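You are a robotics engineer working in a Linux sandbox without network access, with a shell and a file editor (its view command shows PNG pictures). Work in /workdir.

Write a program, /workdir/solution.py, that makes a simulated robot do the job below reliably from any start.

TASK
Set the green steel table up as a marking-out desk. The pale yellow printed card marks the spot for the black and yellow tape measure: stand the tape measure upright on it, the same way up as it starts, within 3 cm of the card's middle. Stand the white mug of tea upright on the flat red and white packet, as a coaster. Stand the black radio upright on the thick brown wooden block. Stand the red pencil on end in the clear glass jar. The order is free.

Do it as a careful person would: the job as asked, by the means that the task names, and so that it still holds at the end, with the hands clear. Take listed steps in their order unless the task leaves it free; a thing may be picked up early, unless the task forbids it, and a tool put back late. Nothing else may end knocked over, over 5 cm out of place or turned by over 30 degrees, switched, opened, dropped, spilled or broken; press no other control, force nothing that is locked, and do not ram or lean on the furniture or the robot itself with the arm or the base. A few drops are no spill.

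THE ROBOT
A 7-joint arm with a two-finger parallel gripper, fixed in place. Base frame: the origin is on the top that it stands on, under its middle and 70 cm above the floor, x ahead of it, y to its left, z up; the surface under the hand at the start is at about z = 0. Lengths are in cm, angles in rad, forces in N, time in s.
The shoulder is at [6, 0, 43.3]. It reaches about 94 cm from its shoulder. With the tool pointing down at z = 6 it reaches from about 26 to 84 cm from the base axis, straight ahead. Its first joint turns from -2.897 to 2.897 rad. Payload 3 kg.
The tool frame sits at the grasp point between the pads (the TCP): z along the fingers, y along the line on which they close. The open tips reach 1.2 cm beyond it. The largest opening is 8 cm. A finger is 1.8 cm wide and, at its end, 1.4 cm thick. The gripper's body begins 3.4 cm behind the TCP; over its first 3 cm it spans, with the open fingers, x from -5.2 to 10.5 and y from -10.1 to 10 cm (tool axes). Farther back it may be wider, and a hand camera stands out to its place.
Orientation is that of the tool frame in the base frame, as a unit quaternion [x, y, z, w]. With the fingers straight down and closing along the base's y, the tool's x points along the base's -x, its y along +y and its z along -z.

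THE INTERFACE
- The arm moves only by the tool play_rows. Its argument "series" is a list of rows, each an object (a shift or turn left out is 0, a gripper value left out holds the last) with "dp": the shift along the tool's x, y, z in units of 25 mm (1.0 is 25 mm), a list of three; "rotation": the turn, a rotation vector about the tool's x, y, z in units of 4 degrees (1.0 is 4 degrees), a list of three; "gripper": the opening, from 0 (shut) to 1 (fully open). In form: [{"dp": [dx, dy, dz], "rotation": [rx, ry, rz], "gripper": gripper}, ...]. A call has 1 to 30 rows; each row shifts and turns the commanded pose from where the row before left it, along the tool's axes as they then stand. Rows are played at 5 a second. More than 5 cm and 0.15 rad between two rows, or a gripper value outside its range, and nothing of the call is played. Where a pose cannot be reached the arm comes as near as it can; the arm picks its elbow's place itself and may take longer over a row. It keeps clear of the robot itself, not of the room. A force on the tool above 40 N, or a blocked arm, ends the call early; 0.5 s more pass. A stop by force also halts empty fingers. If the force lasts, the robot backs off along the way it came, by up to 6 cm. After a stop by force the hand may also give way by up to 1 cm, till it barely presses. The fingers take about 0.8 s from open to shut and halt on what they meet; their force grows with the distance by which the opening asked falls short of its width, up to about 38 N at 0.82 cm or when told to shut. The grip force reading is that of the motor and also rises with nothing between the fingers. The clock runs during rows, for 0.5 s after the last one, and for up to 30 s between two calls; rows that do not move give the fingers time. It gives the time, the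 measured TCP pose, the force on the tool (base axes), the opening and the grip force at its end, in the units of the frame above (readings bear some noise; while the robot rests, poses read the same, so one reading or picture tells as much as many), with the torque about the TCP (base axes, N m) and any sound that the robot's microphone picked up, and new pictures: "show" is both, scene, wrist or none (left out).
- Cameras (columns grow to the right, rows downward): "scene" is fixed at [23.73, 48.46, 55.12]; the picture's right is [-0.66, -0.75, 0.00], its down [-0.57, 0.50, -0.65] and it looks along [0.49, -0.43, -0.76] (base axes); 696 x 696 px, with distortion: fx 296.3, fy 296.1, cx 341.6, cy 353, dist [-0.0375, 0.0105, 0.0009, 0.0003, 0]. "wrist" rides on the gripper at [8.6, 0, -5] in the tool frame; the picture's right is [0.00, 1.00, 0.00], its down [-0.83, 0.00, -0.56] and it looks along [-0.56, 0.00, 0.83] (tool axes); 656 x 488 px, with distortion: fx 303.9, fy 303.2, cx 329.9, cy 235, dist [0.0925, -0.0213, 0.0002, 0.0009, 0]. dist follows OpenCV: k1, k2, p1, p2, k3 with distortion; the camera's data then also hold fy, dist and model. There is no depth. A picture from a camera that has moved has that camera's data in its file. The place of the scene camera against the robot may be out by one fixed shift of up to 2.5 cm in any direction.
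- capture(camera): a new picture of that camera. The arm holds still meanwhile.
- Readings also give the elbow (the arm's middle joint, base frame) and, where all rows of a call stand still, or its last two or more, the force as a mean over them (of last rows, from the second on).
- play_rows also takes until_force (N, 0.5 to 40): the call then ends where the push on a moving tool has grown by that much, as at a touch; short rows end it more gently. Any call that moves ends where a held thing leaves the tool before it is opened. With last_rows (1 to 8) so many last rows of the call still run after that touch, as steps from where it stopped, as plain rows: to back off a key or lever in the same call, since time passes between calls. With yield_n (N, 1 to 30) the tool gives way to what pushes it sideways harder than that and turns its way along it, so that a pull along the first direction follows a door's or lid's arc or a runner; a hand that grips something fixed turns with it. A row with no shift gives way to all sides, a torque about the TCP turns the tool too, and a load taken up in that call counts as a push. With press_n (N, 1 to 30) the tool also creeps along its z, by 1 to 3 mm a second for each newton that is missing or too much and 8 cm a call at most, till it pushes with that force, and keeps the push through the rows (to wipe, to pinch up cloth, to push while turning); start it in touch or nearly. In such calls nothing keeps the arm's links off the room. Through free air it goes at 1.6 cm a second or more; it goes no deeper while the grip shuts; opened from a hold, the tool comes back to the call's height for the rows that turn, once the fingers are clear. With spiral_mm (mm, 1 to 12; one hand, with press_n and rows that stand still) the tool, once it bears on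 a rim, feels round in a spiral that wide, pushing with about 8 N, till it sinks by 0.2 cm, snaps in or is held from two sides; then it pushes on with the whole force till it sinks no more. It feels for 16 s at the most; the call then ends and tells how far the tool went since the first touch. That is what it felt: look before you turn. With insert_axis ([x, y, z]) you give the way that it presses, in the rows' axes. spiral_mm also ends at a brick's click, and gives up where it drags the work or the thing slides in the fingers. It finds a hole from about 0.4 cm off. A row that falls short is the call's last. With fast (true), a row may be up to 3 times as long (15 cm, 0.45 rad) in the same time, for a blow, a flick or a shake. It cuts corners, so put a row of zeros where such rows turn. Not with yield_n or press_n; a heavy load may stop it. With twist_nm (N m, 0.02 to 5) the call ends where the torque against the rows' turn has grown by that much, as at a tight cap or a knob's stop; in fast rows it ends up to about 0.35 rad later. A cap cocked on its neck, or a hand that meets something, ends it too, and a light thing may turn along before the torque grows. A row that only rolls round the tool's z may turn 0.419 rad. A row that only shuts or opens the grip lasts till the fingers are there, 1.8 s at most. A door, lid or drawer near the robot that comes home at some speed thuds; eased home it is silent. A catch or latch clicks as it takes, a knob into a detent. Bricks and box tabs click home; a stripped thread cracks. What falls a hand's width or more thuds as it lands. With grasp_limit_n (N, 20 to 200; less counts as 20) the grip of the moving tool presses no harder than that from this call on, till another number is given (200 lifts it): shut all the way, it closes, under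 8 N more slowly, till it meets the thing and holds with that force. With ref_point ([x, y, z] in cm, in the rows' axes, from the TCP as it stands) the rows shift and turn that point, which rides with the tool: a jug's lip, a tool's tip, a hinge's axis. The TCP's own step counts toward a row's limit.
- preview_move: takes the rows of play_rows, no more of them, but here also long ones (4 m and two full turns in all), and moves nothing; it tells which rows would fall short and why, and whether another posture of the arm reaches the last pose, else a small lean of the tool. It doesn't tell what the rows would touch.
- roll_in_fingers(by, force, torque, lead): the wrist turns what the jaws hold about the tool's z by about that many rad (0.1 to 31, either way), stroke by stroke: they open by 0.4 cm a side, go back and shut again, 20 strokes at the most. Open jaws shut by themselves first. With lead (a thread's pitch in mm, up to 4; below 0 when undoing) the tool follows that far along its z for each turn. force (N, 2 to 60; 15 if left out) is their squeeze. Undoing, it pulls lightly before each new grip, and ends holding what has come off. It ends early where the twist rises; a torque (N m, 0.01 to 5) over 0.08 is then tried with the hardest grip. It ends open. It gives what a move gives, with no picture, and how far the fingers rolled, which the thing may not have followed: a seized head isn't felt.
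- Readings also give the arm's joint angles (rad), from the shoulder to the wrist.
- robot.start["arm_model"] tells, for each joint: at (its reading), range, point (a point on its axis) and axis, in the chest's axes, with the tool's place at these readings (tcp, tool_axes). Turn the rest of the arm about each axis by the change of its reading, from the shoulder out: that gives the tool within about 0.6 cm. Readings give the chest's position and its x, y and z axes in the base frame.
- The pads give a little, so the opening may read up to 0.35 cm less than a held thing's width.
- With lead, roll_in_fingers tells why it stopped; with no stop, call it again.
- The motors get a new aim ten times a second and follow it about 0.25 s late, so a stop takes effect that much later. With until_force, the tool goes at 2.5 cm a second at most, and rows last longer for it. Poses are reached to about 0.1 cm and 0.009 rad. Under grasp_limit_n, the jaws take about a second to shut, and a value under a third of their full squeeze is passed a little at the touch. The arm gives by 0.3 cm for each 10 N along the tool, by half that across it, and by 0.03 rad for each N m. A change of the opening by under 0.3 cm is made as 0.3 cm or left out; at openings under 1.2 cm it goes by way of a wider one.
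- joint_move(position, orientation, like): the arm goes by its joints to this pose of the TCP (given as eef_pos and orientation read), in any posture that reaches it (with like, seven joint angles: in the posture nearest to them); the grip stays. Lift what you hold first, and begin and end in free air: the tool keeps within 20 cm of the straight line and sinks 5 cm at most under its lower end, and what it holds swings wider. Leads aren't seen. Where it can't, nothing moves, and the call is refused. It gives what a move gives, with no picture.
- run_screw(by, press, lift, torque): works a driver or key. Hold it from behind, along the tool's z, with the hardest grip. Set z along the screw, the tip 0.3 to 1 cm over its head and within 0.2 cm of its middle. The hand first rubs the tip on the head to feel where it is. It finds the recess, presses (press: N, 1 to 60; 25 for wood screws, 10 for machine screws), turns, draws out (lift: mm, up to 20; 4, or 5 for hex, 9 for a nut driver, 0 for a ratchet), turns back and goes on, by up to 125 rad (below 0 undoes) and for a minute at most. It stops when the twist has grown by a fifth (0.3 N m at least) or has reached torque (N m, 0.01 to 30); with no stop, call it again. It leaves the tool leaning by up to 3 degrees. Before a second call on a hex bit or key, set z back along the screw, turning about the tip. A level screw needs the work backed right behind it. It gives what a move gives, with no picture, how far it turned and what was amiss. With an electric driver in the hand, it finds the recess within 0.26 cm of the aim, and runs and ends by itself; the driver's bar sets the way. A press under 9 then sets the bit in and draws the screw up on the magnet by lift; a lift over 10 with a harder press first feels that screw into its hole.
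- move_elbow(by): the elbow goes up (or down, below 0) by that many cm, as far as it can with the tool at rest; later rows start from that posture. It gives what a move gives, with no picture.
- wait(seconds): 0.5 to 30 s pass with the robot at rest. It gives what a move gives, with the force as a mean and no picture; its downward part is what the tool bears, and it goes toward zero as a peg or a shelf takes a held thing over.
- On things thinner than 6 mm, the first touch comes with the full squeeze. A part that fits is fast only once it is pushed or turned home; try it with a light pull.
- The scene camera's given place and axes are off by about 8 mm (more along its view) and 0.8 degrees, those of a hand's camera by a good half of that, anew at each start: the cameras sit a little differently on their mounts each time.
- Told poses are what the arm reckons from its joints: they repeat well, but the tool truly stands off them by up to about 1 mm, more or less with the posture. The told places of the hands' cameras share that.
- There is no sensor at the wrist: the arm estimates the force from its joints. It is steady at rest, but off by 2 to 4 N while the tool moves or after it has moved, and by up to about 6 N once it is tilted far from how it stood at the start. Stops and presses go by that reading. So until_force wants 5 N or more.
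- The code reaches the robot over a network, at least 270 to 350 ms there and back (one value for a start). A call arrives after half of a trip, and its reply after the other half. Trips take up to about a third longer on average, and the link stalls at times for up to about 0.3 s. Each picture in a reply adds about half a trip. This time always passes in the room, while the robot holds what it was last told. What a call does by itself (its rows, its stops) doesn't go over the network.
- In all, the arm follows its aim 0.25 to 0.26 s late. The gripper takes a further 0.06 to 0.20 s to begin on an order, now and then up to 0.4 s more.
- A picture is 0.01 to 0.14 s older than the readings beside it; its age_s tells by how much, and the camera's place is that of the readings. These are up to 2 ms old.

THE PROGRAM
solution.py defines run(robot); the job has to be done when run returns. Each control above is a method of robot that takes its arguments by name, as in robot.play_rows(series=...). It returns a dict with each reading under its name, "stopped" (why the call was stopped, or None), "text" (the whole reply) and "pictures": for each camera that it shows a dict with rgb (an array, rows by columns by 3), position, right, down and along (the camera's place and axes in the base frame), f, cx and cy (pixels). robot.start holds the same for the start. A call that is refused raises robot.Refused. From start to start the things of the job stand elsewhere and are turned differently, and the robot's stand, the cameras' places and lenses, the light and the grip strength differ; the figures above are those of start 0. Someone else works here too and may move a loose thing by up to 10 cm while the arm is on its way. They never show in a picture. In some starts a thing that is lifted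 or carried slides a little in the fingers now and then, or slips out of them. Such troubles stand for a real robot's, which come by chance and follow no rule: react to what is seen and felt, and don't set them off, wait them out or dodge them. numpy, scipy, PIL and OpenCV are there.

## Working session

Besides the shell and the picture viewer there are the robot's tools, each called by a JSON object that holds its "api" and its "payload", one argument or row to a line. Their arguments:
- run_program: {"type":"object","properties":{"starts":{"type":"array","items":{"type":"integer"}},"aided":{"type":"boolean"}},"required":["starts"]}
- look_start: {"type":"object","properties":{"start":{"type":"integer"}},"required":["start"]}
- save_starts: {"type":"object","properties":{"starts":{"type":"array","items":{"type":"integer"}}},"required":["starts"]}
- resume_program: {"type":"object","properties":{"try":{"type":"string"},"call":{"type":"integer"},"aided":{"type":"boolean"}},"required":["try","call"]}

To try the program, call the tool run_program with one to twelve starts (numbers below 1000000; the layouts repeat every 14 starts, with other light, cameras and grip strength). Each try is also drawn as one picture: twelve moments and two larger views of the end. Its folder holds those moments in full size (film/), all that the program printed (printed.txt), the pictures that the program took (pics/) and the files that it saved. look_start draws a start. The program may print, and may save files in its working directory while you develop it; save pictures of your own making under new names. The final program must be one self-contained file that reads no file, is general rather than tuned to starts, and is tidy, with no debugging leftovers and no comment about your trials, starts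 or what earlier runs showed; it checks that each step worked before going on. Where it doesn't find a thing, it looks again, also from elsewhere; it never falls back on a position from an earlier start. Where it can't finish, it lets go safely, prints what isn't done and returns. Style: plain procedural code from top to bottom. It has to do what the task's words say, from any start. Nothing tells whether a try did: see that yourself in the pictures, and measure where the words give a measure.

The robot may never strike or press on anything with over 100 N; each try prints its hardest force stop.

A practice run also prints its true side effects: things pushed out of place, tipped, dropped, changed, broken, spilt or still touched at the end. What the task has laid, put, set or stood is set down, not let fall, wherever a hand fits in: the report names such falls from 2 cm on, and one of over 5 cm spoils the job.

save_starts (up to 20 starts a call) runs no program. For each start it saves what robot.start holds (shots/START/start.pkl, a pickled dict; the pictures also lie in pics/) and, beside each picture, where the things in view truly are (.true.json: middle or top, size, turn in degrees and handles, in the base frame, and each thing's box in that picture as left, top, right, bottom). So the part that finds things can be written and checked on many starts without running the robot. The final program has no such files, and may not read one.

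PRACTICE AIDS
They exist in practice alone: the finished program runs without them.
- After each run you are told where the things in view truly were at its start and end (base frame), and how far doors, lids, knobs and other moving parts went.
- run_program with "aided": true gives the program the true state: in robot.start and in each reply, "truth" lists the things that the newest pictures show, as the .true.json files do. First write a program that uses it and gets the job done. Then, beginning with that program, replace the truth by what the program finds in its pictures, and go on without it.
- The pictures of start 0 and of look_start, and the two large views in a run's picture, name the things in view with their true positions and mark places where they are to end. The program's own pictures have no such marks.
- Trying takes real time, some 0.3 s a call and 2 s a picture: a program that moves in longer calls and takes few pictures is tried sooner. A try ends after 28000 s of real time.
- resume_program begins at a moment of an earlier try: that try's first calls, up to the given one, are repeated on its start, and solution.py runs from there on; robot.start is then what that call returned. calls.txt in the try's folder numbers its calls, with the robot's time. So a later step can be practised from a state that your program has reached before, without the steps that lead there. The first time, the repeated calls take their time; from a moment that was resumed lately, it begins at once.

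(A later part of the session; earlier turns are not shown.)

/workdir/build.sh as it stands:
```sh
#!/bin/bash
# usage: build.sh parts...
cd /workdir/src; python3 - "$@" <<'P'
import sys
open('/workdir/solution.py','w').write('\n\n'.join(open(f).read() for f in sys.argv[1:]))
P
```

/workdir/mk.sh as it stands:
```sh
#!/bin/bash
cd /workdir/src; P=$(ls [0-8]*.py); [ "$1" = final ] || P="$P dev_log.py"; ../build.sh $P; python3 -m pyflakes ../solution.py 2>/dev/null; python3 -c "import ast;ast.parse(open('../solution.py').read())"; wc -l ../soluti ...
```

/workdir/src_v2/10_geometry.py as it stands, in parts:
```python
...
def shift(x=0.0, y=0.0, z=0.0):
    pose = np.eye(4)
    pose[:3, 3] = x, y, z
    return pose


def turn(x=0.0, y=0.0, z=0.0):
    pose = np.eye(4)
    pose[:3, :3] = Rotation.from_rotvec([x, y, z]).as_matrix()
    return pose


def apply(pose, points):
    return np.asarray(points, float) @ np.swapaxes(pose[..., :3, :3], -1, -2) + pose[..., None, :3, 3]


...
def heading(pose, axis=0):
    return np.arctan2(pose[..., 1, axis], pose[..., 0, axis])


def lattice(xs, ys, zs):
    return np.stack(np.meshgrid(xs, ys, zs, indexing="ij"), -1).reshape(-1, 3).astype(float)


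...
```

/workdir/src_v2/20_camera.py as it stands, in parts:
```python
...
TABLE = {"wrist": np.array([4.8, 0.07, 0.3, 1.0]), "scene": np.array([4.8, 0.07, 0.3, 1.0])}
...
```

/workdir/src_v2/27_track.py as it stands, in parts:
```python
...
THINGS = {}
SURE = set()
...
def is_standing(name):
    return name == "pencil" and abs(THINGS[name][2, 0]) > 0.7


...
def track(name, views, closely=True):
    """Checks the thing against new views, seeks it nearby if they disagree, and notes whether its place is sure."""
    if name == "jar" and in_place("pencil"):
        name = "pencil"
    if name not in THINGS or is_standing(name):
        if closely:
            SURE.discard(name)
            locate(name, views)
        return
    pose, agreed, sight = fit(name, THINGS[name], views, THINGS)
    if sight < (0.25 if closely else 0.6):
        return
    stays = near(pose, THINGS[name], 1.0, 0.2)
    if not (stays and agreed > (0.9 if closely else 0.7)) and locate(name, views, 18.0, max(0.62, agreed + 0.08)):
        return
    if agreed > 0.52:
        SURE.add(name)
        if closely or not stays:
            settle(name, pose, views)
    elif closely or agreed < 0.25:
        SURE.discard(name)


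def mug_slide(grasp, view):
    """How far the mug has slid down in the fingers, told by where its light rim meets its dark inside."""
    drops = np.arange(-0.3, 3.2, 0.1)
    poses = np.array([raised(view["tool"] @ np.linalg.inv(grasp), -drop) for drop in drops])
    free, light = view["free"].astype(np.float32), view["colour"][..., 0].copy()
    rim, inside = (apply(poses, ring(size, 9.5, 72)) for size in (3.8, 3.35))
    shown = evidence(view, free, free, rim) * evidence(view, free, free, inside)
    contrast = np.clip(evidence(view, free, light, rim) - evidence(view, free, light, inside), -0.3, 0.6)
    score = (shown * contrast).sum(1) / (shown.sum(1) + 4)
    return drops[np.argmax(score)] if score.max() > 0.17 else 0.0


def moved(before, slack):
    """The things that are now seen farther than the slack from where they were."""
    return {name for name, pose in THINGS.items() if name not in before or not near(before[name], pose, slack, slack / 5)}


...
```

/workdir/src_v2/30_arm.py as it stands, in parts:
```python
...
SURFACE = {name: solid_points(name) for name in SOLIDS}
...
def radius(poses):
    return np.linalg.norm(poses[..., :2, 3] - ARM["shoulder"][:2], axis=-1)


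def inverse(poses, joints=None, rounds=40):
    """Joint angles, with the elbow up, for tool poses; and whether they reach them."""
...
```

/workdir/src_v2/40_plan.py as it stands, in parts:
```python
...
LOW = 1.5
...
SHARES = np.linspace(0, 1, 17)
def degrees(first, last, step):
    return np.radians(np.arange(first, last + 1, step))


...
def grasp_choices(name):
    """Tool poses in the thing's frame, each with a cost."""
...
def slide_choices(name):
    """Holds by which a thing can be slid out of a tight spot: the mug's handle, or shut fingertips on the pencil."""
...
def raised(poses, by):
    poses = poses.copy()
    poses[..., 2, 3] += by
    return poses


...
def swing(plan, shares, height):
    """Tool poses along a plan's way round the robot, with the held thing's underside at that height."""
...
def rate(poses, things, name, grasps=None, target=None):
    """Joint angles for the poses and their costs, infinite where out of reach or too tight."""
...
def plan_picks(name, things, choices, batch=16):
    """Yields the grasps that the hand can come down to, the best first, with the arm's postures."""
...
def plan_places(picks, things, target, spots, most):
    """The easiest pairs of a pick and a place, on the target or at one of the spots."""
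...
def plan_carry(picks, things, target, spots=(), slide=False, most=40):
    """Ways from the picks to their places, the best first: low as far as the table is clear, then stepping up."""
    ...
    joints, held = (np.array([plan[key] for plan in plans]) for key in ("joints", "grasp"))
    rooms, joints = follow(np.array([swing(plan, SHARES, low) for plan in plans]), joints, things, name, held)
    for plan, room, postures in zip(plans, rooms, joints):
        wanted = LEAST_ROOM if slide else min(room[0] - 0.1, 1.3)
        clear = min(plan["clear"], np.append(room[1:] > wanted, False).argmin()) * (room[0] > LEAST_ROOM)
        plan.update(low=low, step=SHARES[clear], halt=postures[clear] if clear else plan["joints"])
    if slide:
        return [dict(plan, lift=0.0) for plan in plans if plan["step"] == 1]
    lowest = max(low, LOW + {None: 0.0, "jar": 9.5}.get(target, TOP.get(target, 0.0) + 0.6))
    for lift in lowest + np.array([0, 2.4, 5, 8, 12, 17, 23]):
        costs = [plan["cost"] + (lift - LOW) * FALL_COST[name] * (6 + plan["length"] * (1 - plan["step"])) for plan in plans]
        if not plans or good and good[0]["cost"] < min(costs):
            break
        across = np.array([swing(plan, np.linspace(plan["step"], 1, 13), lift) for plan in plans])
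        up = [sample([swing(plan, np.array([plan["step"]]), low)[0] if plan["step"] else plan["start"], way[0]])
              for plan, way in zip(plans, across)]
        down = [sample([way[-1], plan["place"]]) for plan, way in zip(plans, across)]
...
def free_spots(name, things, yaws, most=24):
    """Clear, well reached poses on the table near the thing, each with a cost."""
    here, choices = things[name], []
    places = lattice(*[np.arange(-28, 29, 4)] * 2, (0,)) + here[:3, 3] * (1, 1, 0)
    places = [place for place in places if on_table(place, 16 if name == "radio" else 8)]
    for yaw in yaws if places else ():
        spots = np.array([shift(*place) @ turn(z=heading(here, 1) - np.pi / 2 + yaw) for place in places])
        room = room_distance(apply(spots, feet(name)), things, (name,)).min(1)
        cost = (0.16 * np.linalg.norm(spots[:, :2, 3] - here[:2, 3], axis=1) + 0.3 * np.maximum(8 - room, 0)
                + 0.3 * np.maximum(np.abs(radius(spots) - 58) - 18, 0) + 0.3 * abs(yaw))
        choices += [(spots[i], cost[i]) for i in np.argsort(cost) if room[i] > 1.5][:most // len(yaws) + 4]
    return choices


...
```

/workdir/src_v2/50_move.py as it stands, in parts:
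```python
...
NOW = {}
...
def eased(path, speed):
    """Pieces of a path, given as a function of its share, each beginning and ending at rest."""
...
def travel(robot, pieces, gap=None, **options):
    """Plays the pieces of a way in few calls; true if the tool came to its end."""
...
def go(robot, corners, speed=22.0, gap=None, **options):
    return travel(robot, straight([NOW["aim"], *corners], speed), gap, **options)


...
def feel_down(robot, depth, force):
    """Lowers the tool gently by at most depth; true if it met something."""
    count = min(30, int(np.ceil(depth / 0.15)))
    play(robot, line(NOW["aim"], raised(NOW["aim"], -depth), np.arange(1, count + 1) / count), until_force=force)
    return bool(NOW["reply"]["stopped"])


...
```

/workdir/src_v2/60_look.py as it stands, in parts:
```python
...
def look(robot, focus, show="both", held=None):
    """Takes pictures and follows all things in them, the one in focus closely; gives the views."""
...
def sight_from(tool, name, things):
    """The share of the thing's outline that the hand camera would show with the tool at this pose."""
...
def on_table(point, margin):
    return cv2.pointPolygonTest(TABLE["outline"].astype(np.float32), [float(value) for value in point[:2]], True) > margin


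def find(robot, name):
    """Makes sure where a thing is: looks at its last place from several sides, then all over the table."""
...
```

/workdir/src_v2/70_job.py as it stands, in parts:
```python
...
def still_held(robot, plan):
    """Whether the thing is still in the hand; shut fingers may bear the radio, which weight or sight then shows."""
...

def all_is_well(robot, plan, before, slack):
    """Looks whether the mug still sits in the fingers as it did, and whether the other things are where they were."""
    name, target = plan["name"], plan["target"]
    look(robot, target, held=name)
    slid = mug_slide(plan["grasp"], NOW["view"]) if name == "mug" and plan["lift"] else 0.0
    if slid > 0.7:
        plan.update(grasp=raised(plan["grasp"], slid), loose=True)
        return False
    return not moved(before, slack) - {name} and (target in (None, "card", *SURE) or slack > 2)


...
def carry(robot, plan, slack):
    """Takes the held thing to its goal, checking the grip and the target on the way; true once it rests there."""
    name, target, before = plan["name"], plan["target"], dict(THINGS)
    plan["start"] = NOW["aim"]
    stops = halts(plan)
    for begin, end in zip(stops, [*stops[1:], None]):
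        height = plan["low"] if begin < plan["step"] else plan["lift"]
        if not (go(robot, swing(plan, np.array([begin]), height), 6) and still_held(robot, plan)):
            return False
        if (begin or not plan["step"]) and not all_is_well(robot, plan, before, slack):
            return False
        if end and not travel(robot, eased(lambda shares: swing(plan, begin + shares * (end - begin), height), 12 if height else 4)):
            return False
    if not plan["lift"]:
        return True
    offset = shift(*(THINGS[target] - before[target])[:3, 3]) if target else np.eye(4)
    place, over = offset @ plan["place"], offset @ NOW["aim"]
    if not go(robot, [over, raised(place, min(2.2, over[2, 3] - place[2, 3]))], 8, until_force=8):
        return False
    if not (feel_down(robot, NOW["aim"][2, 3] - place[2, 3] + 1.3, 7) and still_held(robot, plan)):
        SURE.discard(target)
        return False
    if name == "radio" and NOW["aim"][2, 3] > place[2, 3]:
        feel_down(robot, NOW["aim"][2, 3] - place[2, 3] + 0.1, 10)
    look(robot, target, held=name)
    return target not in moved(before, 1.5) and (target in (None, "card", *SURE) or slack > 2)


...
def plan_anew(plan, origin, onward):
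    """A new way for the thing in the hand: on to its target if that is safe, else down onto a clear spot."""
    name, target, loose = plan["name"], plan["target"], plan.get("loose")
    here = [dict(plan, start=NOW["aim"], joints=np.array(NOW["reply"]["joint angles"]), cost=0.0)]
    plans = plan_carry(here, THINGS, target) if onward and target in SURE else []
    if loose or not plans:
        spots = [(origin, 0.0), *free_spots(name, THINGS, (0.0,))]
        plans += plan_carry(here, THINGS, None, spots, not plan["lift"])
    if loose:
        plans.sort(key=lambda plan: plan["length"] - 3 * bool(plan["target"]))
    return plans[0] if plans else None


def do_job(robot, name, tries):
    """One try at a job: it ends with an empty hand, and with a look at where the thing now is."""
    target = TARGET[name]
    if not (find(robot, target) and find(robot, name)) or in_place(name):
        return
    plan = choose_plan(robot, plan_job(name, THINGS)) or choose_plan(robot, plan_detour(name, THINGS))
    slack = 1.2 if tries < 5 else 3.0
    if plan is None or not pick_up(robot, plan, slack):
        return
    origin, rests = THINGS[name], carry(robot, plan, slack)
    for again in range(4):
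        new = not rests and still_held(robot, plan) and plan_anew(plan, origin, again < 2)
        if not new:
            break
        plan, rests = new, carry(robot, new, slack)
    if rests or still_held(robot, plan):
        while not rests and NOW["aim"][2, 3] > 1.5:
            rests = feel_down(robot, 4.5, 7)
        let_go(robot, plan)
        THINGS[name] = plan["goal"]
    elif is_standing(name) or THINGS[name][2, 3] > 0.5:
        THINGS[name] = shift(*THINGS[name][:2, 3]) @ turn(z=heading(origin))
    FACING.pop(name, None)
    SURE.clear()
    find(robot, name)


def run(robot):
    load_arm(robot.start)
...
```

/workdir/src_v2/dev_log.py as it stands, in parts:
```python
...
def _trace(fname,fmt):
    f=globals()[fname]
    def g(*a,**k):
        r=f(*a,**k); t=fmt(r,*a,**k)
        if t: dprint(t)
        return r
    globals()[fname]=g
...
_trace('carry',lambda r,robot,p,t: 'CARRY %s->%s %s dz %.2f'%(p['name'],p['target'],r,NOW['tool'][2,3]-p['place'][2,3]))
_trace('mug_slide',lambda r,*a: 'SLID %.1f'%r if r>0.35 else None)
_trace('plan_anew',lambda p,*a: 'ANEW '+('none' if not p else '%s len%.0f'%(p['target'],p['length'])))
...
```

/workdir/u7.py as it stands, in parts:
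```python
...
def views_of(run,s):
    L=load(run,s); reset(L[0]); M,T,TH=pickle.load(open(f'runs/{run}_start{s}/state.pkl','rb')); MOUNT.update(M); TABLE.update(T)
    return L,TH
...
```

View /workdir/v/a.png

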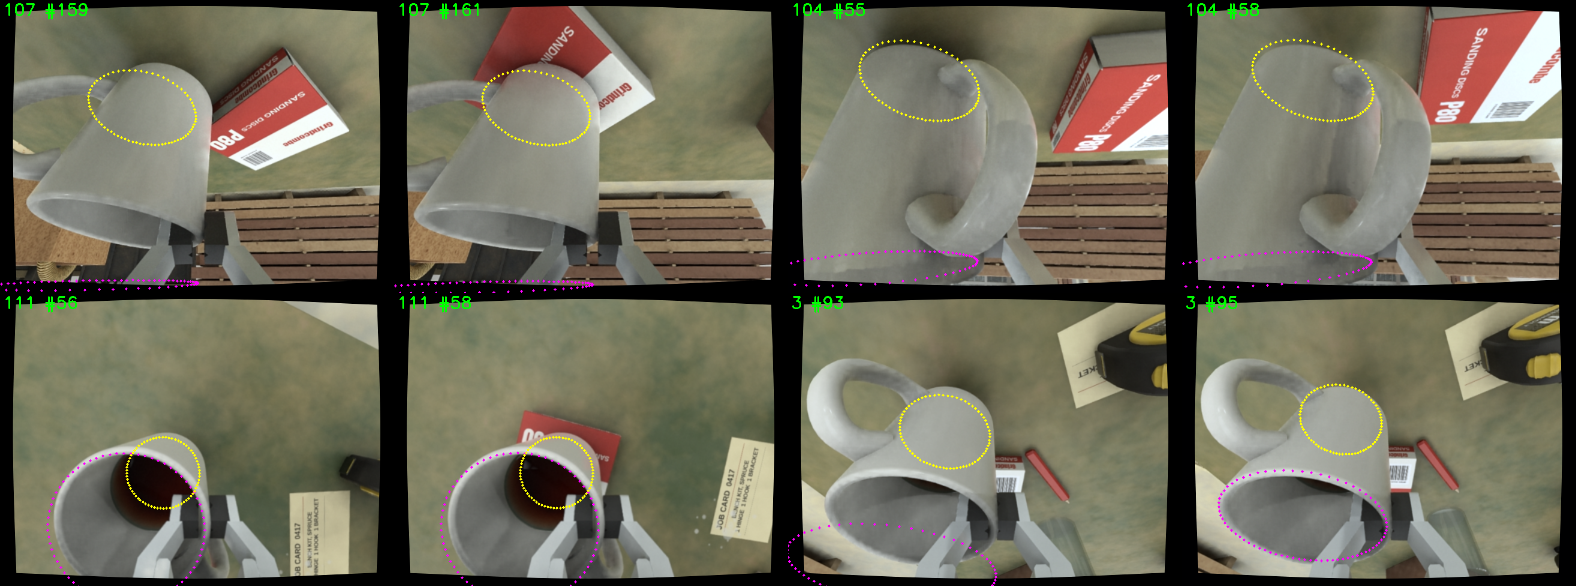

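```bash
cd /workdir && python3 - <<'E'
def sub(p,a,b):
    s=open(p).read(); assert s.count(a)==1,(p,a,s.count(a)); open(p,'w').write(s.replace(a,b))
def cut(p,a,b,new):
    s=open(p).read(); i=s.index(a); j=s.index(b,i); open(p,'w').write(s[:i]+new+s[j:])
p='src/27_track.py'
cut(p,'def mug_slide','def moved','')
sub(p,"    elif closely or agreed < 0.25:\n","    elif agreed < 0.27 or closely and name != \"jar\":\n")
sub('src/10_geometry.py','def lattice(','''def grounded(pose):
    """The pose of a thing set level on the table under where it is."""
    return shift(*pose[:2, 3]) @ turn(z=heading(pose, 1) - np.pi / 2)


def lattice(''')
p='src/40_plan.py'
sub(p,'''    here, choices = things[name], []
    places = lattice(*[np.arange(-28, 29, 4)] * 2, (0,)) + here[:3, 3] * (1, 1, 0)
    places = [place for place in places if on_table(place, 16 if name == "radio" else 8)]
    for yaw in yaws if places else ():
        spots = np.array([shift(*place) @ turn(z=heading(here, 1) - np.pi / 2 + yaw) for place in places])
''','''    here, choices = grounded(things[name]), []
    places = [shift(*step) @ here for step in lattice(*[np.arange(-28, 29, 4)] * 2, (0,))]
    places = [place for place in places if on_table(place[:3, 3], 16 if name == "radio" else 8)]
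    for yaw in yaws if places else ():
        spots = np.array(places) @ turn(z=yaw)
''')
sub(p,"TOP.get(target, 0.0) + 0.6))","TOP.get(target, 0.0) + 0.8))")
p='src/70_job.py'
cut(p,'def all_is_well','    offset = shift(','''def is_there(target, slack):
    return target in (None, "card", *SURE) or slack > 2


def carry_along(robot, plan, begin, end, height, slack):
    """Takes the held thing along a part of its way; true if it is still in the hand and nothing else has moved."""
    before = dict(THINGS)
    pieces = eased(lambda shares: swing(plan, begin + shares * (end - begin), height), 12 if height else 4)
    if not (go(robot, swing(plan, np.array([begin]), height), 6) and still_held(robot, plan)
            and travel(robot, pieces) and still_held(robot, plan)):
        return False
    look(robot, plan["target"], held=plan["name"])
    return not moved(before, slack) - {plan["name"]} and is_there(plan["target"], slack)


def has_slid(robot, plan):
    """Dips the thing toward the table, which it meets only if it has slid in the fingers; it is then to be set down."""
    if not feel_down(robot, LOW - 0.7, 7):
        return False
    pose = NOW["tool"] @ np.linalg.inv(plan["grasp"])
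    pose = raised(pose, plan["low"] - LOW - apply(pose, SURFACE[plan["name"]])[:, 2].min())
    plan.update(grasp=np.linalg.inv(pose) @ NOW["tool"], target=None)
    return True


def carry(robot, plan, slack):
    """Takes the held thing to its goal, checking the grip and the target on the way; true once it rests there."""
    name, target, before = plan["name"], plan["target"], dict(THINGS)
    plan["start"] = NOW["aim"]
    in_sight = [share for share, pose in zip(SHARES, swing(plan, SHARES, plan["low"])) if target and share <= plan["step"]
                and sight_from(pose, target, {**THINGS, name: pose @ np.linalg.inv(plan["grasp"])}) > 0.5]
    halts = sorted({0.0, *in_sight[-1:], plan["step"]})
    if not all(carry_along(robot, plan, begin, end, plan["low"], slack) for begin, end in zip(halts, halts[1:])):
        return False
    if not plan["lift"]:
        return True
    if target and plan["step"] and has_slid(robot, plan) or not carry_along(robot, plan, plan["step"], 1, plan["lift"], slack):
        return False
''')
sub(p,'''    return target not in moved(before, 1.5) and (target in (None, "card", *SURE) or slack > 2)''','''    return target not in moved(before, 1.5) and is_there(target, slack)''')
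cut(p,'    name, target, loose = plan','def do_job','''    name, target = plan["name"], plan["target"]
    here = [dict(plan, start=NOW["aim"], joints=np.array(NOW["reply"]["joint angles"]), cost=0.0)]
    plans = plan_carry(here, THINGS, target) if onward and target in SURE else []
    plans = plans or plan_carry(here, THINGS, None, [(origin, 4.0), *free_spots(name, THINGS, (0.0,))], not plan["lift"])
    return plans[0] if plans else None


''')
sub(p,'''    elif is_standing(name) or THINGS[name][2, 3] > 0.5:
        THINGS[name] = shift(*THINGS[name][:2, 3]) @ turn(z=heading(origin))
''','''    else:
        THINGS[name] = grounded(NOW["tool"] @ np.linalg.inv(plan["grasp"]))
''')
sub(p,'''    SURE.clear()
    find(robot, name)
''','''    SURE.clear()
    if find(robot, name) and name == "tape":
        SURE.discard(target)
        find(robot, target)
''')
sub('src/dev_log.py',"_trace('mug_slide',lambda r,*a: 'SLID %.1f'%r if r>0.35 else None)","_trace('has_slid',lambda r,*a: 'SLID' if r else None)")
E
cat u5.py; sed -n 60,110p src/70_job.py
```

```text
# outcome of track() for right and displaced beliefs
from lib import *
from collections import Counter
rng=np.random.default_rng(0); C={}; bad=[]
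for s in RUNS[int(sys.argv[1])::2]:
    D=dataset(s)
    for k in sorted({d['k'] for d in D}):
        ds=[d for d in D if d['k']==k]; T=ds[0]['T']; V=[d['view'] for d in ds]
        if 'pencil' in ds[0]['bad']: continue
        held=[n for n in TARGET if ds[0]['gap']<3.3 and T[n][2,3]>.3 and np.linalg.norm(T[n][:2,3]-ds[0]['tool'][:2,3])<9]
        for n in T:
            if n in held or n in ds[0]['bad']: continue
            closely=np.linalg.norm(T[n][:2,3]-ds[0]['tool'][:2,3])<12
            for d in (0,rng.uniform(3,10)):
                a=rng.uniform(0,6.3); B=shift(d*np.cos(a),d*np.sin(a))@T[n]@turn(z=rng.uniform(-.3,.3)*(d>0))
                if d and not closely and rng.random()<.6: continue
                THINGS.clear(); THINGS.update(T); THINGS[n]=B; SURE.add(n); FACING.clear()
                sight=fit(n,B,V,THINGS)[2]
                if sight<(.25 if closely else .6): continue
                track(n,V,closely); e=err(n,THINGS[n],T[n])[0]
                out='unsure' if n not in SURE else 'right' if e<1.2 else 'wrong'
                C.setdefault((n,closely,d>0),Counter())[out]+=1
                if (not d and out!='right') or (closely and out=='wrong'): bad.append('%d.%d %s %s d%.0f %s e%.1f s%.2f'%(s,k,n,'C' if closely else '',d,out,e,sight))
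for k in sorted(C): print(k[0],'close' if k[1] else 'side','moved' if k[2] else 'stays',dict(C[k]),end=' | ')
print(); print('; '.join(bad))
def still_held(robot, plan):
    """Whether the thing is still in the hand; shut fingers may bear the radio, which weight or sight then shows."""
    name = plan["name"]
    pose = NOW["tool"] @ np.linalg.inv(plan["grasp"])
    held = NOW["reply"]["finger_gap"] > HELD_GAP[name][0] or is_pressed(plan) or name == "radio" and (
        NOW["unladen"] - NOW["reply"]["contact_force"][2] > 6 or fit(name, pose, take_views(robot, "wrist"), {})[1] > 0.5)
    if held:
        THINGS[name] = pose
    return held


def is_there(target, slack):
    return target in (None, "card", *SURE) or slack > 2


def carry_along(robot, plan, begin, end, height, slack):
    """Takes the held thing along a part of its way; true if it is still in the hand and nothing else has moved."""
    before = dict(THINGS)
    pieces = eased(lambda shares: swing(plan, begin + shares * (end - begin), height), 12 if height else 4)
    if not (go(robot, swing(plan, np.array([begin]), height), 6) and still_held(robot, plan)
            and travel(robot, pieces) and still_held(robot, plan)):
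        return False
    look(robot, plan["target"], held=plan["name"])
    return not moved(before, slack) - {plan["name"]} and is_there(plan["target"], slack)


def has_slid(robot, plan):
    """Dips the thing toward the table, which it meets only if it has slid in the fingers; it is then to be set down."""
    if not feel_down(robot, LOW - 0.7, 7):
        return False
    pose = NOW["tool"] @ np.linalg.inv(plan["grasp"])
    pose = raised(pose, plan["low"] - LOW - apply(pose, SURFACE[plan["name"]])[:, 2].min())
    plan.update(grasp=np.linalg.inv(pose) @ NOW["tool"], target=None)
    return True


def carry(robot, plan, slack):
    """Takes the held thing to its goal, checking the grip and the target on the way; true once it rests there."""
    name, target, before = plan["name"], plan["target"], dict(THINGS)
    plan["start"] = NOW["aim"]
    in_sight = [share for share, pose in zip(SHARES, swing(plan, SHARES, plan["low"])) if target and share <= plan["step"]
                and sight_from(pose, target, {**THINGS, name: pose @ np.linalg.inv(plan["grasp"])}) > 0.5]
    halts = sorted({0.0, *in_sight[-1:], plan["step"]})
    if not all(carry_along(robot, plan, begin, end, plan["low"], slack) for begin, end in zip(halts, halts[1:])):
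        return False
    if not plan["lift"]:
        return True
    if target and plan["step"] and has_slid(robot, plan) or not carry_along(robot, plan, plan["step"], 1, plan["lift"], slack):
        return False
    offset = shift(*(THINGS[target] - before[target])[:3, 3]) if target else np.eye(4)
    place, over = offset @ plan["place"], offset @ NOW["aim"]
```

```bash
cd /workdir && export OMP_NUM_THREADS=1 OPENBLAS_NUM_THREADS=1; cp src/27_track.py /tmp/27.py; (python3 u5.py 0 > o0.txt 2>&1 &); sleep 5; sed -i 's/max(0.62, agreed + 0.08)/max(0.62, agreed + (0.2 if name == "card" else 0.1))/' src/27_track.py; timeout 560 python3 u5.py 0 > o1.txt 2>&1; sleep 10; cat o0.txt o1.txt
```

```text
block side stays {'right': 34} | block side moved {'right': 14} | block close stays {'right': 2} | block close moved {'unsure': 10, 'right': 2} | card side stays {'right': 38} | card side moved {'unsure': 1, 'right': 11} | card close stays {'right': 28} | card close moved {'right': 24, 'unsure': 4} | jar side stays {'right': 61} | jar side moved {'right': 26, 'unsure': 1} | jar close stays {'right': 3} | jar close moved {'right': 3} | mug side stays {'right': 31} | mug side moved {'right': 10, 'wrong': 1} | mug close stays {'right': 25} | mug close moved {'right': 18, 'unsure': 4} | packet side stays {'right': 38} | packet side moved {'right': 18, 'unsure': 3} | packet close stays {'right': 18} | packet close moved {'right': 8, 'unsure': 6} | pencil side stays {'right': 53} | pencil side moved {'right': 19, 'unsure': 2} | pencil close stays {'right': 31} | pencil close moved {'right': 29, 'wrong': 1, 'unsure': 3} | radio side stays {'right': 15} | radio side moved {'right': 7} | radio close stays {'right': 40, 'wrong': 1} | radio close moved {'right': 20, 'unsure': 20, 'wrong':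 2} | tape side stays {'right': 36} | tape side moved {'unsure': 6, 'right': 11} | tape close stays {'right': 42} | tape close moved {'right': 32, 'unsure': 7} | 
1.35 pencil C d3 wrong e2.4 s0.70; 8.25 radio C d8 wrong e6.4 s0.36; 8.26 radio C d0 wrong e1.2 s0.33; 12.25 radio C d3 wrong e2.6 s0.30
block side stays {'right': 34} | block side moved {'right': 14} | block close stays {'right': 2} | block close moved {'unsure': 10, 'right': 2} | card side stays {'right': 38} | card side moved {'unsure': 1, 'right': 11} | card close stays {'right': 28} | card close moved {'right': 24, 'unsure': 4} | jar side stays {'right': 61} | jar side moved {'right': 26, 'unsure': 1} | jar close stays {'right': 3} | jar close moved {'right': 3} | mug side stays {'right': 31} | mug side moved {'right': 10, 'wrong': 1} | mug close stays {'right': 25} | mug close moved {'right': 18, 'unsure': 4} | packet side stays {'right': 38} | packet side moved {'right': 18, 'unsure': 3} | packet close stays {'right': 18} | packet close moved {'right': 8, 'unsure': 6} | pencil side stays {'right': 53} | pencil side moved {'right': 19, 'unsure': 2} | pencil close stays {'right': 31} | pencil close moved {'right': 27, 'wrong': 3, 'unsure': 3} | radio side stays {'right': 15} | radio side moved {'right': 7} | radio close stays {'right': 40, 'wrong': 1} | radio close moved {'right': 20, 'unsure': 20, 'wrong': 2} | tape side stays {'right': 36} | tape side moved {'unsure': 6, 'right': 11} | tape close stays {'right': 42} | tape close moved {'right': 32, 'unsure': 7} | 
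1.35 pencil C d3 wrong e2.4 s0.70; 8.25 radio C d8 wrong e6.4 s0.36; 8.26 radio C d0 wrong e1.2 s0.33; 8.32 pencil C d4 wrong e3.4 s0.55; 8.34 pencil C d3 wrong e1.4 s0.88; 12.25 radio C d3 wrong e2.6 s0.30
```

```bash
cd /workdir && sed -i 's/(0.2 if name == "card" else 0.1)/(0.2 if name == "card" else 0.08)/' src/27_track.py && ./mk.sh
```

```text
1508 ../solution.py
```

{"api": "run_program", "payload": {
  "starts": [112,113,114,115,116,117,119,121]
}}

```text
start 112: the program ran to its end; ended at 338 s after 125 calls; force stops 0; side effects: none; picture: runs/012_start112/film.png
truly, at the start (base frame, cm): tape measure middle [36.1, -13.2, 3.3], turned -45.0 degrees; job card middle [38.6, 11.3, 0.0], turned -102.0 degrees; mug middle [46.8, -5.3, 4.8], turned 98.0 degrees; disc packet middle [57.6, 7.4, 1.3], turned 50.0 degrees; radio middle [64.3, 43.2, 9.6], turned -45.0 degrees; timber offcut middle [86.1, 19.7, 3.0], turned -45.0 degrees; carpenter pencil middle [49.1, 18.6, 0.4], turned 153.0 degrees; brush jar top [66.4, 16.5, 0.4], turned 6.0 degrees; radio volume knob middle [64.4, 35.8, 5.6], turned to 0.0 degrees (shut 0.0, open 270.0); radio tuning knob middle [67.7, 32.5, 5.6], turned to 0.0 degrees (shut 0.0, open 270.0); brush jar middle [66.4, 16.5, 4.5], turned 6.0 degrees
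truly, at the end (base frame, cm): tape measure middle [38.6, 11.3, 3.4], turned 3.0 degrees; job card middle [38.6, 11.3, 0.0], turned -102.0 degrees; mug middle [57.1, 9.3, 7.2], turned 112.0 degrees; disc packet middle [57.6, 7.4, 1.2], turned 50.0 degrees; radio middle [86.9, 19.7, 15.6], turned -46.0 degrees; timber offcut middle [86.1, 19.7, 3.0], turned -45.0 degrees; carpenter pencil middle [66.7, 16.2, 5.9], turned -45.0 degrees; brush jar top [66.4, 16.5, 0.4], turned 6.0 degrees; radio volume knob middle [86.8, 12.4, 11.6], turned to 0.0 degrees (shut 0.0, open 270.0); brush jar middle [66.4, 16.5, 4.5], turned 6.0 degrees; radio tuning knob middle [90.1, 9.0, 11.6], turned to 0.0 degrees (shut 0.0, open 270.0)
truly, parts that move: radio volume knob turns from 0 (shut) to 270 (open) degrees: 0 at the start, 0 to 0 on the way, 0 at the end; radio tuning knob turns from 0 (shut) to 270 (open) degrees: 0 at the start, 0 to 0 on the way, 0 at the end

start 113: the program ran to its end; ended at 333 s after 121 calls; force stops 0; side effects: none; picture: runs/012_start113/film.png
truly, at the start (base frame, cm): tape measure middle [32.1, -64.9, 3.3], turned 0.0 degrees; job card middle [51.3, -39.7, 0.0], turned 2.0 degrees; mug middle [62.7, -58.4, 4.8], turned 34.0 degrees; disc packet middle [44.7, -27.4, 1.3], turned 177.0 degrees; radio middle [36.6, 10.7, 9.6], turned -65.0 degrees; timber offcut middle [62.8, -3.1, 3.0], turned 81.0 degrees; carpenter pencil middle [25.8, -28.3, 0.4], turned -14.0 degrees; brush jar top [35.0, -13.2, 0.4], turned 62.0 degrees
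truly, at the end (base frame, cm): tape measure middle [51.3, -39.7, 3.4], turned 33.0 degrees; job card middle [51.3, -39.7, 0.0], turned 2.0 degrees; mug middle [45.5, -25.7, 7.2], turned 57.0 degrees; disc packet middle [44.7, -27.4, 1.2], turned 176.0 degrees; radio middle [63.5, -3.4, 15.6], turned -99.0 degrees; timber offcut middle [62.8, -3.1, 3.0], turned 81.0 degrees; carpenter pencil middle [35.1, -13.3, 5.9], turned -149.0 degrees; brush jar top [35.0, -13.2, 0.4], turned 61.0 degrees; radio tuning knob middle [56.9, -12.4, 11.6], turned to 0.0 degrees (shut 0.0, open 270.0); radio volume knob middle [57.7, -7.7, 11.6], turned to 0.0 degrees (shut 0.0, open 270.0); brush jar middle [35.0, -13.2, 4.5], turned 61.0 degrees
truly, parts that move: radio tuning knob turns from 0 (shut) to 270 (open) degrees: 0 at the start, 0 to 0 on the way, 0 at the end; radio volume knob turns from 0 (shut) to 270 (open) degrees: 0 at the start, 0 to 0 on the way, 0 at the end

start 114: the program ran to its end; ended at 328 s after 122 calls; force stops 0; side effects: none; picture: runs/012_start114/film.png
truly, at the start (base frame, cm): tape measure middle [90.4, -3.7, 3.3], turned 45.0 degrees; job card middle [74.0, 11.5, 0.0], turned -9.0 degrees; mug middle [86.6, 2.8, 4.8], turned -139.0 degrees; disc packet middle [79.8, 30.5, 1.3], turned 150.0 degrees; radio middle [25.2, 28.0, 9.6], turned 123.0 degrees; timber offcut middle [48.1, 60.2, 3.0], turned 96.0 degrees; carpenter pencil middle [62.7, 34.3, 0.4], turned 88.0 degrees; brush jar top [64.7, 45.9, 0.4], turned -133.0 degrees; radio tuning knob middle [24.2, 39.1, 5.6], turned to 0.0 degrees (shut 0.0, open 270.0); radio volume knob middle [26.7, 35.1, 5.6], turned to 0.0 degrees (shut 0.0, open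 270.0)
truly, at the end (base frame, cm): tape measure middle [74.2, 11.6, 3.4], turned 27.0 degrees; job card middle [74.0, 11.5, 0.0], turned -9.0 degrees; mug middle [79.6, 28.6, 7.2], turned -87.0 degrees; disc packet middle [79.8, 30.6, 1.2], turned 150.0 degrees; radio middle [47.2, 60.1, 15.6], turned 96.0 degrees; timber offcut middle [48.1, 60.2, 3.0], turned 96.0 degrees; carpenter pencil middle [64.7, 46.0, 5.9], turned -30.0 degrees; brush jar top [64.7, 45.9, 0.4], turned -133.0 degrees; brush jar middle [64.7, 45.9, 4.5], turned -133.0 degrees; radio volume knob middle [51.8, 65.9, 11.6], turned to 0.0 degrees (shut 0.0, open 270.0); radio tuning knob middle [51.2, 70.5, 11.6], turned to 0.0 degrees (shut 0.0, open 270.0)
truly, parts that move: radio tuning knob turns from 0 (shut) to 270 (open) degrees: 0 at the start, 0 to 0 on the way, 0 at the end; radio volume knob turns from 0 (shut) to 270 (open) degrees: 0 at the start, 0 to 0 on the way, 0 at the end

start 115: the program ran to its end; ended at 454 s after 163 calls; force stops 0; side effects: none; picture: runs/012_start115/film.png
truly, at the start (base frame, cm): tape measure middle [84.1, -10.9, 3.3], turned 45.0 degrees; job card middle [67.3, 8.3, 0.0], turned 53.0 degrees; mug middle [86.2, 9.4, 4.8], turned -49.0 degrees; disc packet middle [72.3, 30.9, 1.3], turned -155.0 degrees; radio middle [22.7, 23.7, 9.6], turned -98.0 degrees; timber offcut middle [39.5, 57.8, 3.0], turned -14.0 degrees; carpenter pencil middle [55.2, 17.5, 0.4], turned 92.0 degrees; brush jar top [55.6, 35.3, 0.4], turned -29.0 degrees
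truly, at the end (base frame, cm): tape measure middle [67.3, 8.5, 3.4], turned 67.0 degrees; job card middle [67.3, 8.3, 0.0], turned 53.0 degrees; mug middle [73.5, 29.8, 7.2], turned -33.0 degrees; disc packet middle [72.3, 30.9, 1.2], turned -155.0 degrees; radio middle [39.7, 58.0, 15.6], turned -15.0 degrees; timber offcut middle [39.5, 57.8, 3.0], turned -14.0 degrees; carpenter pencil middle [55.5, 35.5, 5.9], turned -66.0 degrees; brush jar top [55.6, 35.3, 0.4], turned -29.0 degrees; radio tuning knob middle [48.0, 50.6, 11.6], turned to 0.0 degrees (shut 0.0, open 270.0); brush jar middle [55.6, 35.3, 4.5], turned -29.0 degrees; radio volume knob middle [43.4, 51.7, 11.6], turned to 0.0 degrees (shut 0.0, open 270.0)
truly, parts that move: radio volume knob turns from 0 (shut) to 270 (open) degrees: 0 at the start, 0 to 0 on the way, 0 at the end; radio tuning knob turns from 0 (shut) to 270 (open) degrees: 0 at the start, 0 to 0 on the way, 0 at the end

start 116: the program ran to its end; ended at 332 s after 117 calls; force stops 0; side effects: none; picture: runs/012_start116/film.png
truly, at the start (base frame, cm): tape measure middle [54.4, -58.4, 3.3], turned 0.0 degrees; job card middle [47.7, -41.0, 0.0], turned -91.0 degrees; mug middle [75.3, -59.6, 4.8], turned 124.0 degrees; disc packet middle [62.5, -38.2, 1.3], turned -86.0 degrees; radio middle [41.9, 12.1, 9.6], turned -174.0 degrees; timber offcut middle [74.1, -5.2, 3.0], turned 105.0 degrees; carpenter pencil middle [39.2, -19.7, 0.4], turned 80.0 degrees; brush jar top [57.6, -15.2, 0.4], turned 83.0 degrees; long timber middle [-12.1, -34.0, 1.3], turned 1.0 degrees
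truly, at the end (base frame, cm): tape measure middle [47.8, -41.2, 3.4], turned -2.0 degrees; job card middle [47.7, -41.0, 0.0], turned -91.0 degrees; mug middle [75.3, -59.6, 4.8], turned 124.0 degrees; disc packet middle [62.5, -38.2, 1.3], turned -86.0 degrees; radio middle [73.4, -5.7, 15.6], turned 105.0 degrees; timber offcut middle [74.1, -5.2, 3.0], turned 105.0 degrees; carpenter pencil middle [58.0, -15.0, 5.9], turned -135.0 degrees; brush jar top [57.6, -15.2, 0.4], turned 83.0 degrees; brush jar middle [57.6, -15.2, 4.5], turned 83.0 degrees
truly, parts that move: radio volume knob turns from 0 (shut) to 270 (open) degrees: 0 at the start, 0 to 0 on the way, 0 at the end; radio tuning knob turns from 0 (shut) to 270 (open) degrees: 159.9 at the start, 159.9 to 159.9 on the way, 159.9 at the end
Not done: the mug is not seen standing in its place at the packet.

start 117: the program ran to its end; ended at 321 s after 122 calls; force stops 0; side effects: none; picture: runs/012_start117/film.png
truly, at the start (base frame, cm): tape measure middle [47.2, 16.6, 3.3], turned 0.0 degrees; job card middle [27.0, 30.7, 0.0], turned 92.0 degrees; mug middle [31.8, 10.3, 4.8], turned 14.0 degrees; disc packet middle [43.8, 37.6, 1.3], turned -118.0 degrees; radio middle [15.0, 75.9, 9.6], turned 0.0 degrees; timber offcut middle [47.0, 74.7, 3.0], turned 0.0 degrees; carpenter pencil middle [25.6, 43.9, 0.4], turned 165.0 degrees; brush jar top [38.5, 54.9, 0.4], turned 178.0 degrees; brush jar middle [38.5, 54.9, 4.5], turned 178.0 degrees
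truly, at the end (base frame, cm): tape measure middle [27.0, 30.7, 3.4], turned 31.0 degrees; job card middle [27.0, 30.7, 0.0], turned 91.0 degrees; mug middle [45.6, 38.4, 7.2], turned 17.0 degrees; disc packet middle [43.8, 37.6, 1.2], turned -118.0 degrees; radio middle [47.4, 74.0, 15.6], turned -1.0 degrees; timber offcut middle [47.0, 74.7, 3.0], turned 0.0 degrees; carpenter pencil middle [38.4, 55.2, 5.9], turned 114.0 degrees; brush jar top [38.5, 54.9, 0.4], turned 178.0 degrees; radio volume knob middle [52.5, 68.7, 11.6], turned to 0.0 degrees (shut 0.0, open 270.0); brush jar middle [38.5, 54.9, 4.5], turned 178.0 degrees; radio tuning knob middle [57.2, 68.7, 11.6], turned to 0.0 degrees (shut 0.0, open 270.0)
truly, parts that move: radio volume knob turns from 0 (shut) to 270 (open) degrees: 0 at the start, 0 to 0 on the way, 0 at the end; radio tuning knob turns from 0 (shut) to 270 (open) degrees: 0 at the start, 0 to 0 on the way, 0 at the end

start 119: the program ran to its end; ended at 391 s after 147 calls; force stops 0; side effects: none; picture: runs/012_start119/film.png
truly, at the start (base frame, cm): tape measure middle [15.0, -26.5, 3.3], turned -45.0 degrees; job card middle [61.1, -15.1, 0.0], turned 168.0 degrees; mug middle [33.6, -37.8, 4.8], turned 117.0 degrees; disc packet middle [45.1, -24.2, 1.3], turned 77.0 degrees; radio middle [60.0, 32.4, 9.6], turned 129.0 degrees; timber offcut middle [88.2, 7.7, 3.0], turned -45.0 degrees; carpenter pencil middle [53.6, 15.7, 0.4], turned -101.0 degrees; brush jar top [62.6, 9.4, 0.4], turned -108.0 degrees; brush jar middle [62.6, 9.4, 4.5], turned -108.0 degrees
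truly, at the end (base frame, cm): tape measure middle [61.1, -15.1, 3.4], turned 3.0 degrees; job card middle [61.1, -15.1, 0.0], turned 168.0 degrees; mug middle [43.5, -23.1, 7.2], turned 141.0 degrees; disc packet middle [45.1, -24.2, 1.2], turned 77.0 degrees; radio middle [88.5, 6.1, 15.6], turned 131.0 degrees; timber offcut middle [88.2, 7.7, 3.0], turned -45.0 degrees; carpenter pencil middle [62.7, 9.3, 5.9], turned 105.0 degrees; brush jar top [62.6, 9.4, 0.4], turned -108.0 degrees; brush jar middle [62.6, 9.4, 4.5], turned -108.0 degrees; radio tuning knob middle [86.0, 17.0, 11.6], turned to 0.0 degrees (shut 0.0, open 270.0)
truly, parts that move: radio tuning knob turns from 0 (shut) to 270 (open) degrees: 0 at the start, 0 to 0 on the way, 0 at the end

start 121: the program ran to its end; ended at 392 s after 137 calls; force stops 0; side effects: none; picture: runs/012_start121/film.png
truly, at the start (base frame, cm): tape measure middle [47.5, -58.7, 3.3], turned 0.0 degrees; job card middle [48.0, -51.8, 0.0], turned 0.0 degrees; mug middle [62.2, -63.9, 4.8], turned -144.0 degrees; disc packet middle [73.2, -48.3, 1.3], turned -47.0 degrees; radio middle [40.6, 1.4, 9.6], turned -79.0 degrees; timber offcut middle [69.5, -15.7, 3.0], turned -74.0 degrees; carpenter pencil middle [46.5, -42.2, 0.4], turned 173.0 degrees; brush jar top [51.6, -25.2, 0.4], turned 55.0 degrees; radio tuning knob middle [37.5, -9.3, 5.6], turned to 0.0 degrees (shut 0.0, open 270.0); radio volume knob middle [36.6, -4.7, 5.6], turned to 0.0 degrees (shut 0.0, open 270.0); brush jar middle [51.6, -25.2, 4.5], turned 55.0 degrees
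truly, at the end (base frame, cm): tape measure middle [48.0, -51.7, 3.4], turned 0.0 degrees; job card middle [48.0, -51.8, 0.0], turned 0.0 degrees; mug middle [71.8, -49.5, 7.2], turned -137.0 degrees; disc packet middle [73.2, -48.3, 1.2], turned -47.0 degrees; radio middle [70.3, -15.5, 15.6], turned -75.0 degrees; timber offcut middle [69.5, -15.7, 3.0], turned -74.0 degrees; carpenter pencil middle [51.8, -25.0, 5.9], turned -135.0 degrees; brush jar top [51.6, -25.2, 0.4], turned 55.0 degrees; radio volume knob middle [66.7, -21.8, 11.6], turned to 0.0 degrees (shut 0.0, open 270.0); radio tuning knob middle [67.9, -26.4, 11.6], turned to 0.0 degrees (shut 0.0, open 270.0); brush jar middle [51.6, -25.2, 4.5], turned 55.0 degrees
truly, parts that move: radio tuning knob turns from 0 (shut) to 270 (open) degrees: 0 at the start, 0 to 0 on the way, 0 at the end; radio volume knob turns from 0 (shut) to 270 (open) degrees: 0 at the start, 0 to 0 on the way, 0 at the end
```

```bash
cd /workdir; python3 rep.py 012 | cut -c1-2500
```

```text
112 : [#18 joint_move REFUSED it found no way there; nothing moved] [#20 joint_move REFUSED it found no way there; nothing moved] [#22 joint_move REFUSED it found no way there; nothing moved] pencil->jar c3.6 {LOCATE pencil False} dz0.11 OK | mug->packet c1.9 dz0.16 OK | radio->block c3.2 dz-0.39 OK | tape->card c0.8 dz-0.02 OK |
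113 : pencil->jar c4.5 {LOCATE pencil False} dz0.59 OK | tape->card c0.5 dz-0.03 OK | mug->packet c2.1 dz0.19 OK | radio->block c2.0 dz-0.25 OK |
114 : pencil->jar c4.6 dz-0.16 OK | mug->packet c3.4 dz0.12 OK | radio->block c1.8 dz-0.23 OK | tape->card c7.5 dz0.05 OK |
115 : pencil->jar c3.6 [#28 play_ 21  t84 [55.76, 25.77, 7.59] F [0.7, -1.3, -2.8] gap 0.0 stopped in row 13: the held thing left the tool] NOCARRY dz-2.97 LOST pencil LOST pencil FAIL | pencil->jar c6.0 dz-0.15 OK | mug->packet c1.8 dz0.15 OK | radio->block c4.6 dz-0.40 OK | tape->card c0.8 SLID NOCARRY dz1.47 ANEW None len6 dz0.05 FAIL | tape->card c0.5 dz-0.01 OK |
116 : pencil->jar c3.6 dz-0.15 OK | PLAN NONE of 0 PLAN NONE of 0 FAIL | PLAN NONE of 0 PLAN NONE of 0 FAIL | PLAN NONE of 0 PLAN NONE of 0 FAIL | PLAN NONE of 0 PLAN NONE of 0 FAIL | PLAN NONE of 0 PLAN NONE of 0 FAIL | PLAN NONE of 0 PLAN NONE of 0 FAIL | radio->block c1.6 dz-0.09 OK | tape->card c0.6 SLID NOCARRY dz1.53 ANEW None len8 dz-0.01 FAIL | tape->card c0.5 dz0.04 OK | PLAN NONE of 0 PLAN NONE of 0 FAIL | PLAN NONE of 0 PLAN NONE of 0 FAIL | PLAN NONE of 0 PLAN NONE of 0 FAIL | PLAN NONE of 0 PLAN NONE of 0 FAIL | PLAN NONE of 0 PLAN NONE of 0 FAIL | PLAN NONE of 0 PLAN NONE of 0 FAIL |
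117 : pencil->jar c3.5 {LOCATE pencil False} dz0.16 OK | radio->block c5.9 dz-0.46 OK | tape->card c0.5 dz-0.04 OK | mug->packet c3.5 dz0.21 OK |
119 : radio->block c3.6 dz-0.03 OK | pencil->jar c6.8 {LOCATE pencil False} dz0.19 OK | mug->packet c1.7 dz0.37 OK | tape->card c1.2 SLID NOCARRY dz1.50 ANEW None len6 dz1.22 FAIL | tape->card c0.5 dz-0.01 OK |
121 : pencil->jar c3.5 dz-0.17 OK | mug->packet c4.3 SLID NOCARRY dz-1.10 ANEW None len4 dz-0.03 FAIL | tape->card c0.4 dz0.02 OK | mug->packet c2.8 dz0.17 OK | radio->block c1.8 dz-0.26 OK |
```

```bash
cd /workdir && sed -n '/#14 /,/#27 /p' runs/012_start112/dev.txt | cut -c1-200; cat > u22.py <<'E'
from u7 import *
L,TH=views_of('012',116); T=[r for r in L if r.get('n')==45][0]['things']
print('outline',TABLE['outline'].round(0).tolist())
for U in (T,TH):
    print('mug',U['mug'][:2,3],np.degrees(heading(U['mug'])),'r',radius(U['mug']))
    for ch,yaws,slide in ((grasp_choices('mug'), degrees(-90, 90, 45), False), (slide_choices('mug'), (0.0,), True)):
        G=np.array([g for g,c in ch]); j,ok=inverse(U['mug']@G)
        picks=next(filter(None,plan_picks('mug',U,ch,8)),[]); spots=free_spots('mug',U,yaws)
        pl=plan_places(picks,U,None,spots,80) if picks else []
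        P=plan_carry(picks,U,None,spots,slide,80)
        print(slide,'reach',ok.sum(),'rate',np.isfinite(rate(U['mug']@G,U,'mug')[1]).sum(),'picks',len(picks),'spots',len(spots),'places',len(pl),'plans',len(P),[(p['goal']-U['mug'])[:2,3].tolist() for p in P[:8]])
E
python3 u22.py
```

```text
   #14 joint 0  t27 [18.93, 39.99, 47.98] F [1.0, 0.4, -0.7] gap 8.0 q [1.2, -0.4, 0.0, 2.4, 0.0, 1.2, 0.5]
   #15 play_ 1 wrist t28 [18.96, 39.97, 48.0] F [1.2, 0.4, -1.1] gap 8.0 q [1.2, -0.4, 0.0, 2.4, 0.0, 1.2, 0.5]
   #16 joint 0  t31 [1.59, 41.74, 48.01] F [1.8, 1.0, 0.0] gap 8.0 q [1.7, -0.3, 0.0, 2.2, -0.1, 1.5, -0.4]
   #17 play_ 1 both t32 [1.58, 41.76, 47.99] F [1.3, 0.7, -0.7] gap 8.0 q [1.7, -0.3, 0.0, 2.2, -0.1, 1.5, -0.4]
MOUNT 12 [-0.37, -0.34, 0.03, -0.28, 0.37, -0.09, -1.86, -0.09, 0.46, -0.58, 0.19, -1.09]
  LOCATE radio True (64.4 43.1 0.0 y136)
  LOCATE block True (86.2 19.5 0.0 y135)
  LOCATE packet True (57.7 7.3 0.0 y50)
  LOCATE mug True (47.1 -7.1 0.0 y99)
  LOCATE tape True (36.1 -13.3 0.0 y134)
  LOCATE card True (38.6 11.2 0.0 y78)
  LOCATE pencil True (49.2 18.5 0.0 y153)
  LOCATE jar True (66.4 16.4 0.0 y0)
   #18 joint_move REFUSED it found no way there; nothing moved
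   #19 joint 0  t65 [23.99, 37.91, 40.01] F [-1.2, 0.0, 0.4] gap 8.0 q [1.7, 0.2, -0.6, 2.0, 0.2, 1.8, -1.3]
   #20 joint_move REFUSED it found no way there; nothing moved
   #21 joint 0  t67 [34.3, 31.06, 40.0] F [1.2, 0.5, -1.7] gap 8.0 q [2.1, 0.5, -1.4, 2.0, 0.3, 1.8, -1.9]
   #22 joint_move REFUSED it found no way there; nothing moved
   #23 joint 0  t71 [43.17, 21.62, 40.05] F [-0.1, -0.1, -1.1] gap 8.0 q [0.6, -0.4, 0.0, 2.6, -0.2, 0.9, -2.0]
PLAN pencil->jar c3.6 g[4.6 0.  1.5] ax[-0.17  0.   -0.98] lift11 place(66.7 15.3 10.5 y-75)
   #25 play_ 14  t75 [44.45, 20.94, 10.5] F [-1.0, 0.1, -0.9] gap 3.59 q [0.6, 0.5, -0.2, 2.5, -0.8, 0.1, -1.4]
   #26 play_ 1 both t76 [44.41, 20.98, 10.49] F [-0.9, 0.0, -1.0] gap 3.59 q [0.6, 0.5, -0.2, 2.5, -0.8, 0.1, -1.4]
  track pencil sure q1.00 s1.34 (49.2 18.6 0.0 y153)
   #27 play_ 8  t80 [44.74, 20.84, 5.67] F [-1.5, 0.3, 0.0] gap 3.59 q [0.7, 0.7, -0.3, 2.4, -0.8, -0.1, -1.3]
outline [[101.0, 24.0], [13.0, 24.0], [-20.0, -40.0], [-20.0, -78.0], [-19.0, -79.0], [71.0, -80.0], [100.0, -80.0], [101.0, -39.0]]
mug [ 76.38 -62.14] 122.99999999999999 r 93.88601350350277
False reach 0 rate 0 picks 0 spots 40 places 0 plans 0 []
True reach 0 rate 0 picks 0 spots 28 places 0 plans 0 []
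mug [ 76.38 -62.14] 122.99999999999999 r 93.88601350350277
False reach 0 rate 0 picks 0 spots 40 places 0 plans 0 []
True reach 0 rate 0 picks 0 spots 28 places 0 plans 0 []
```

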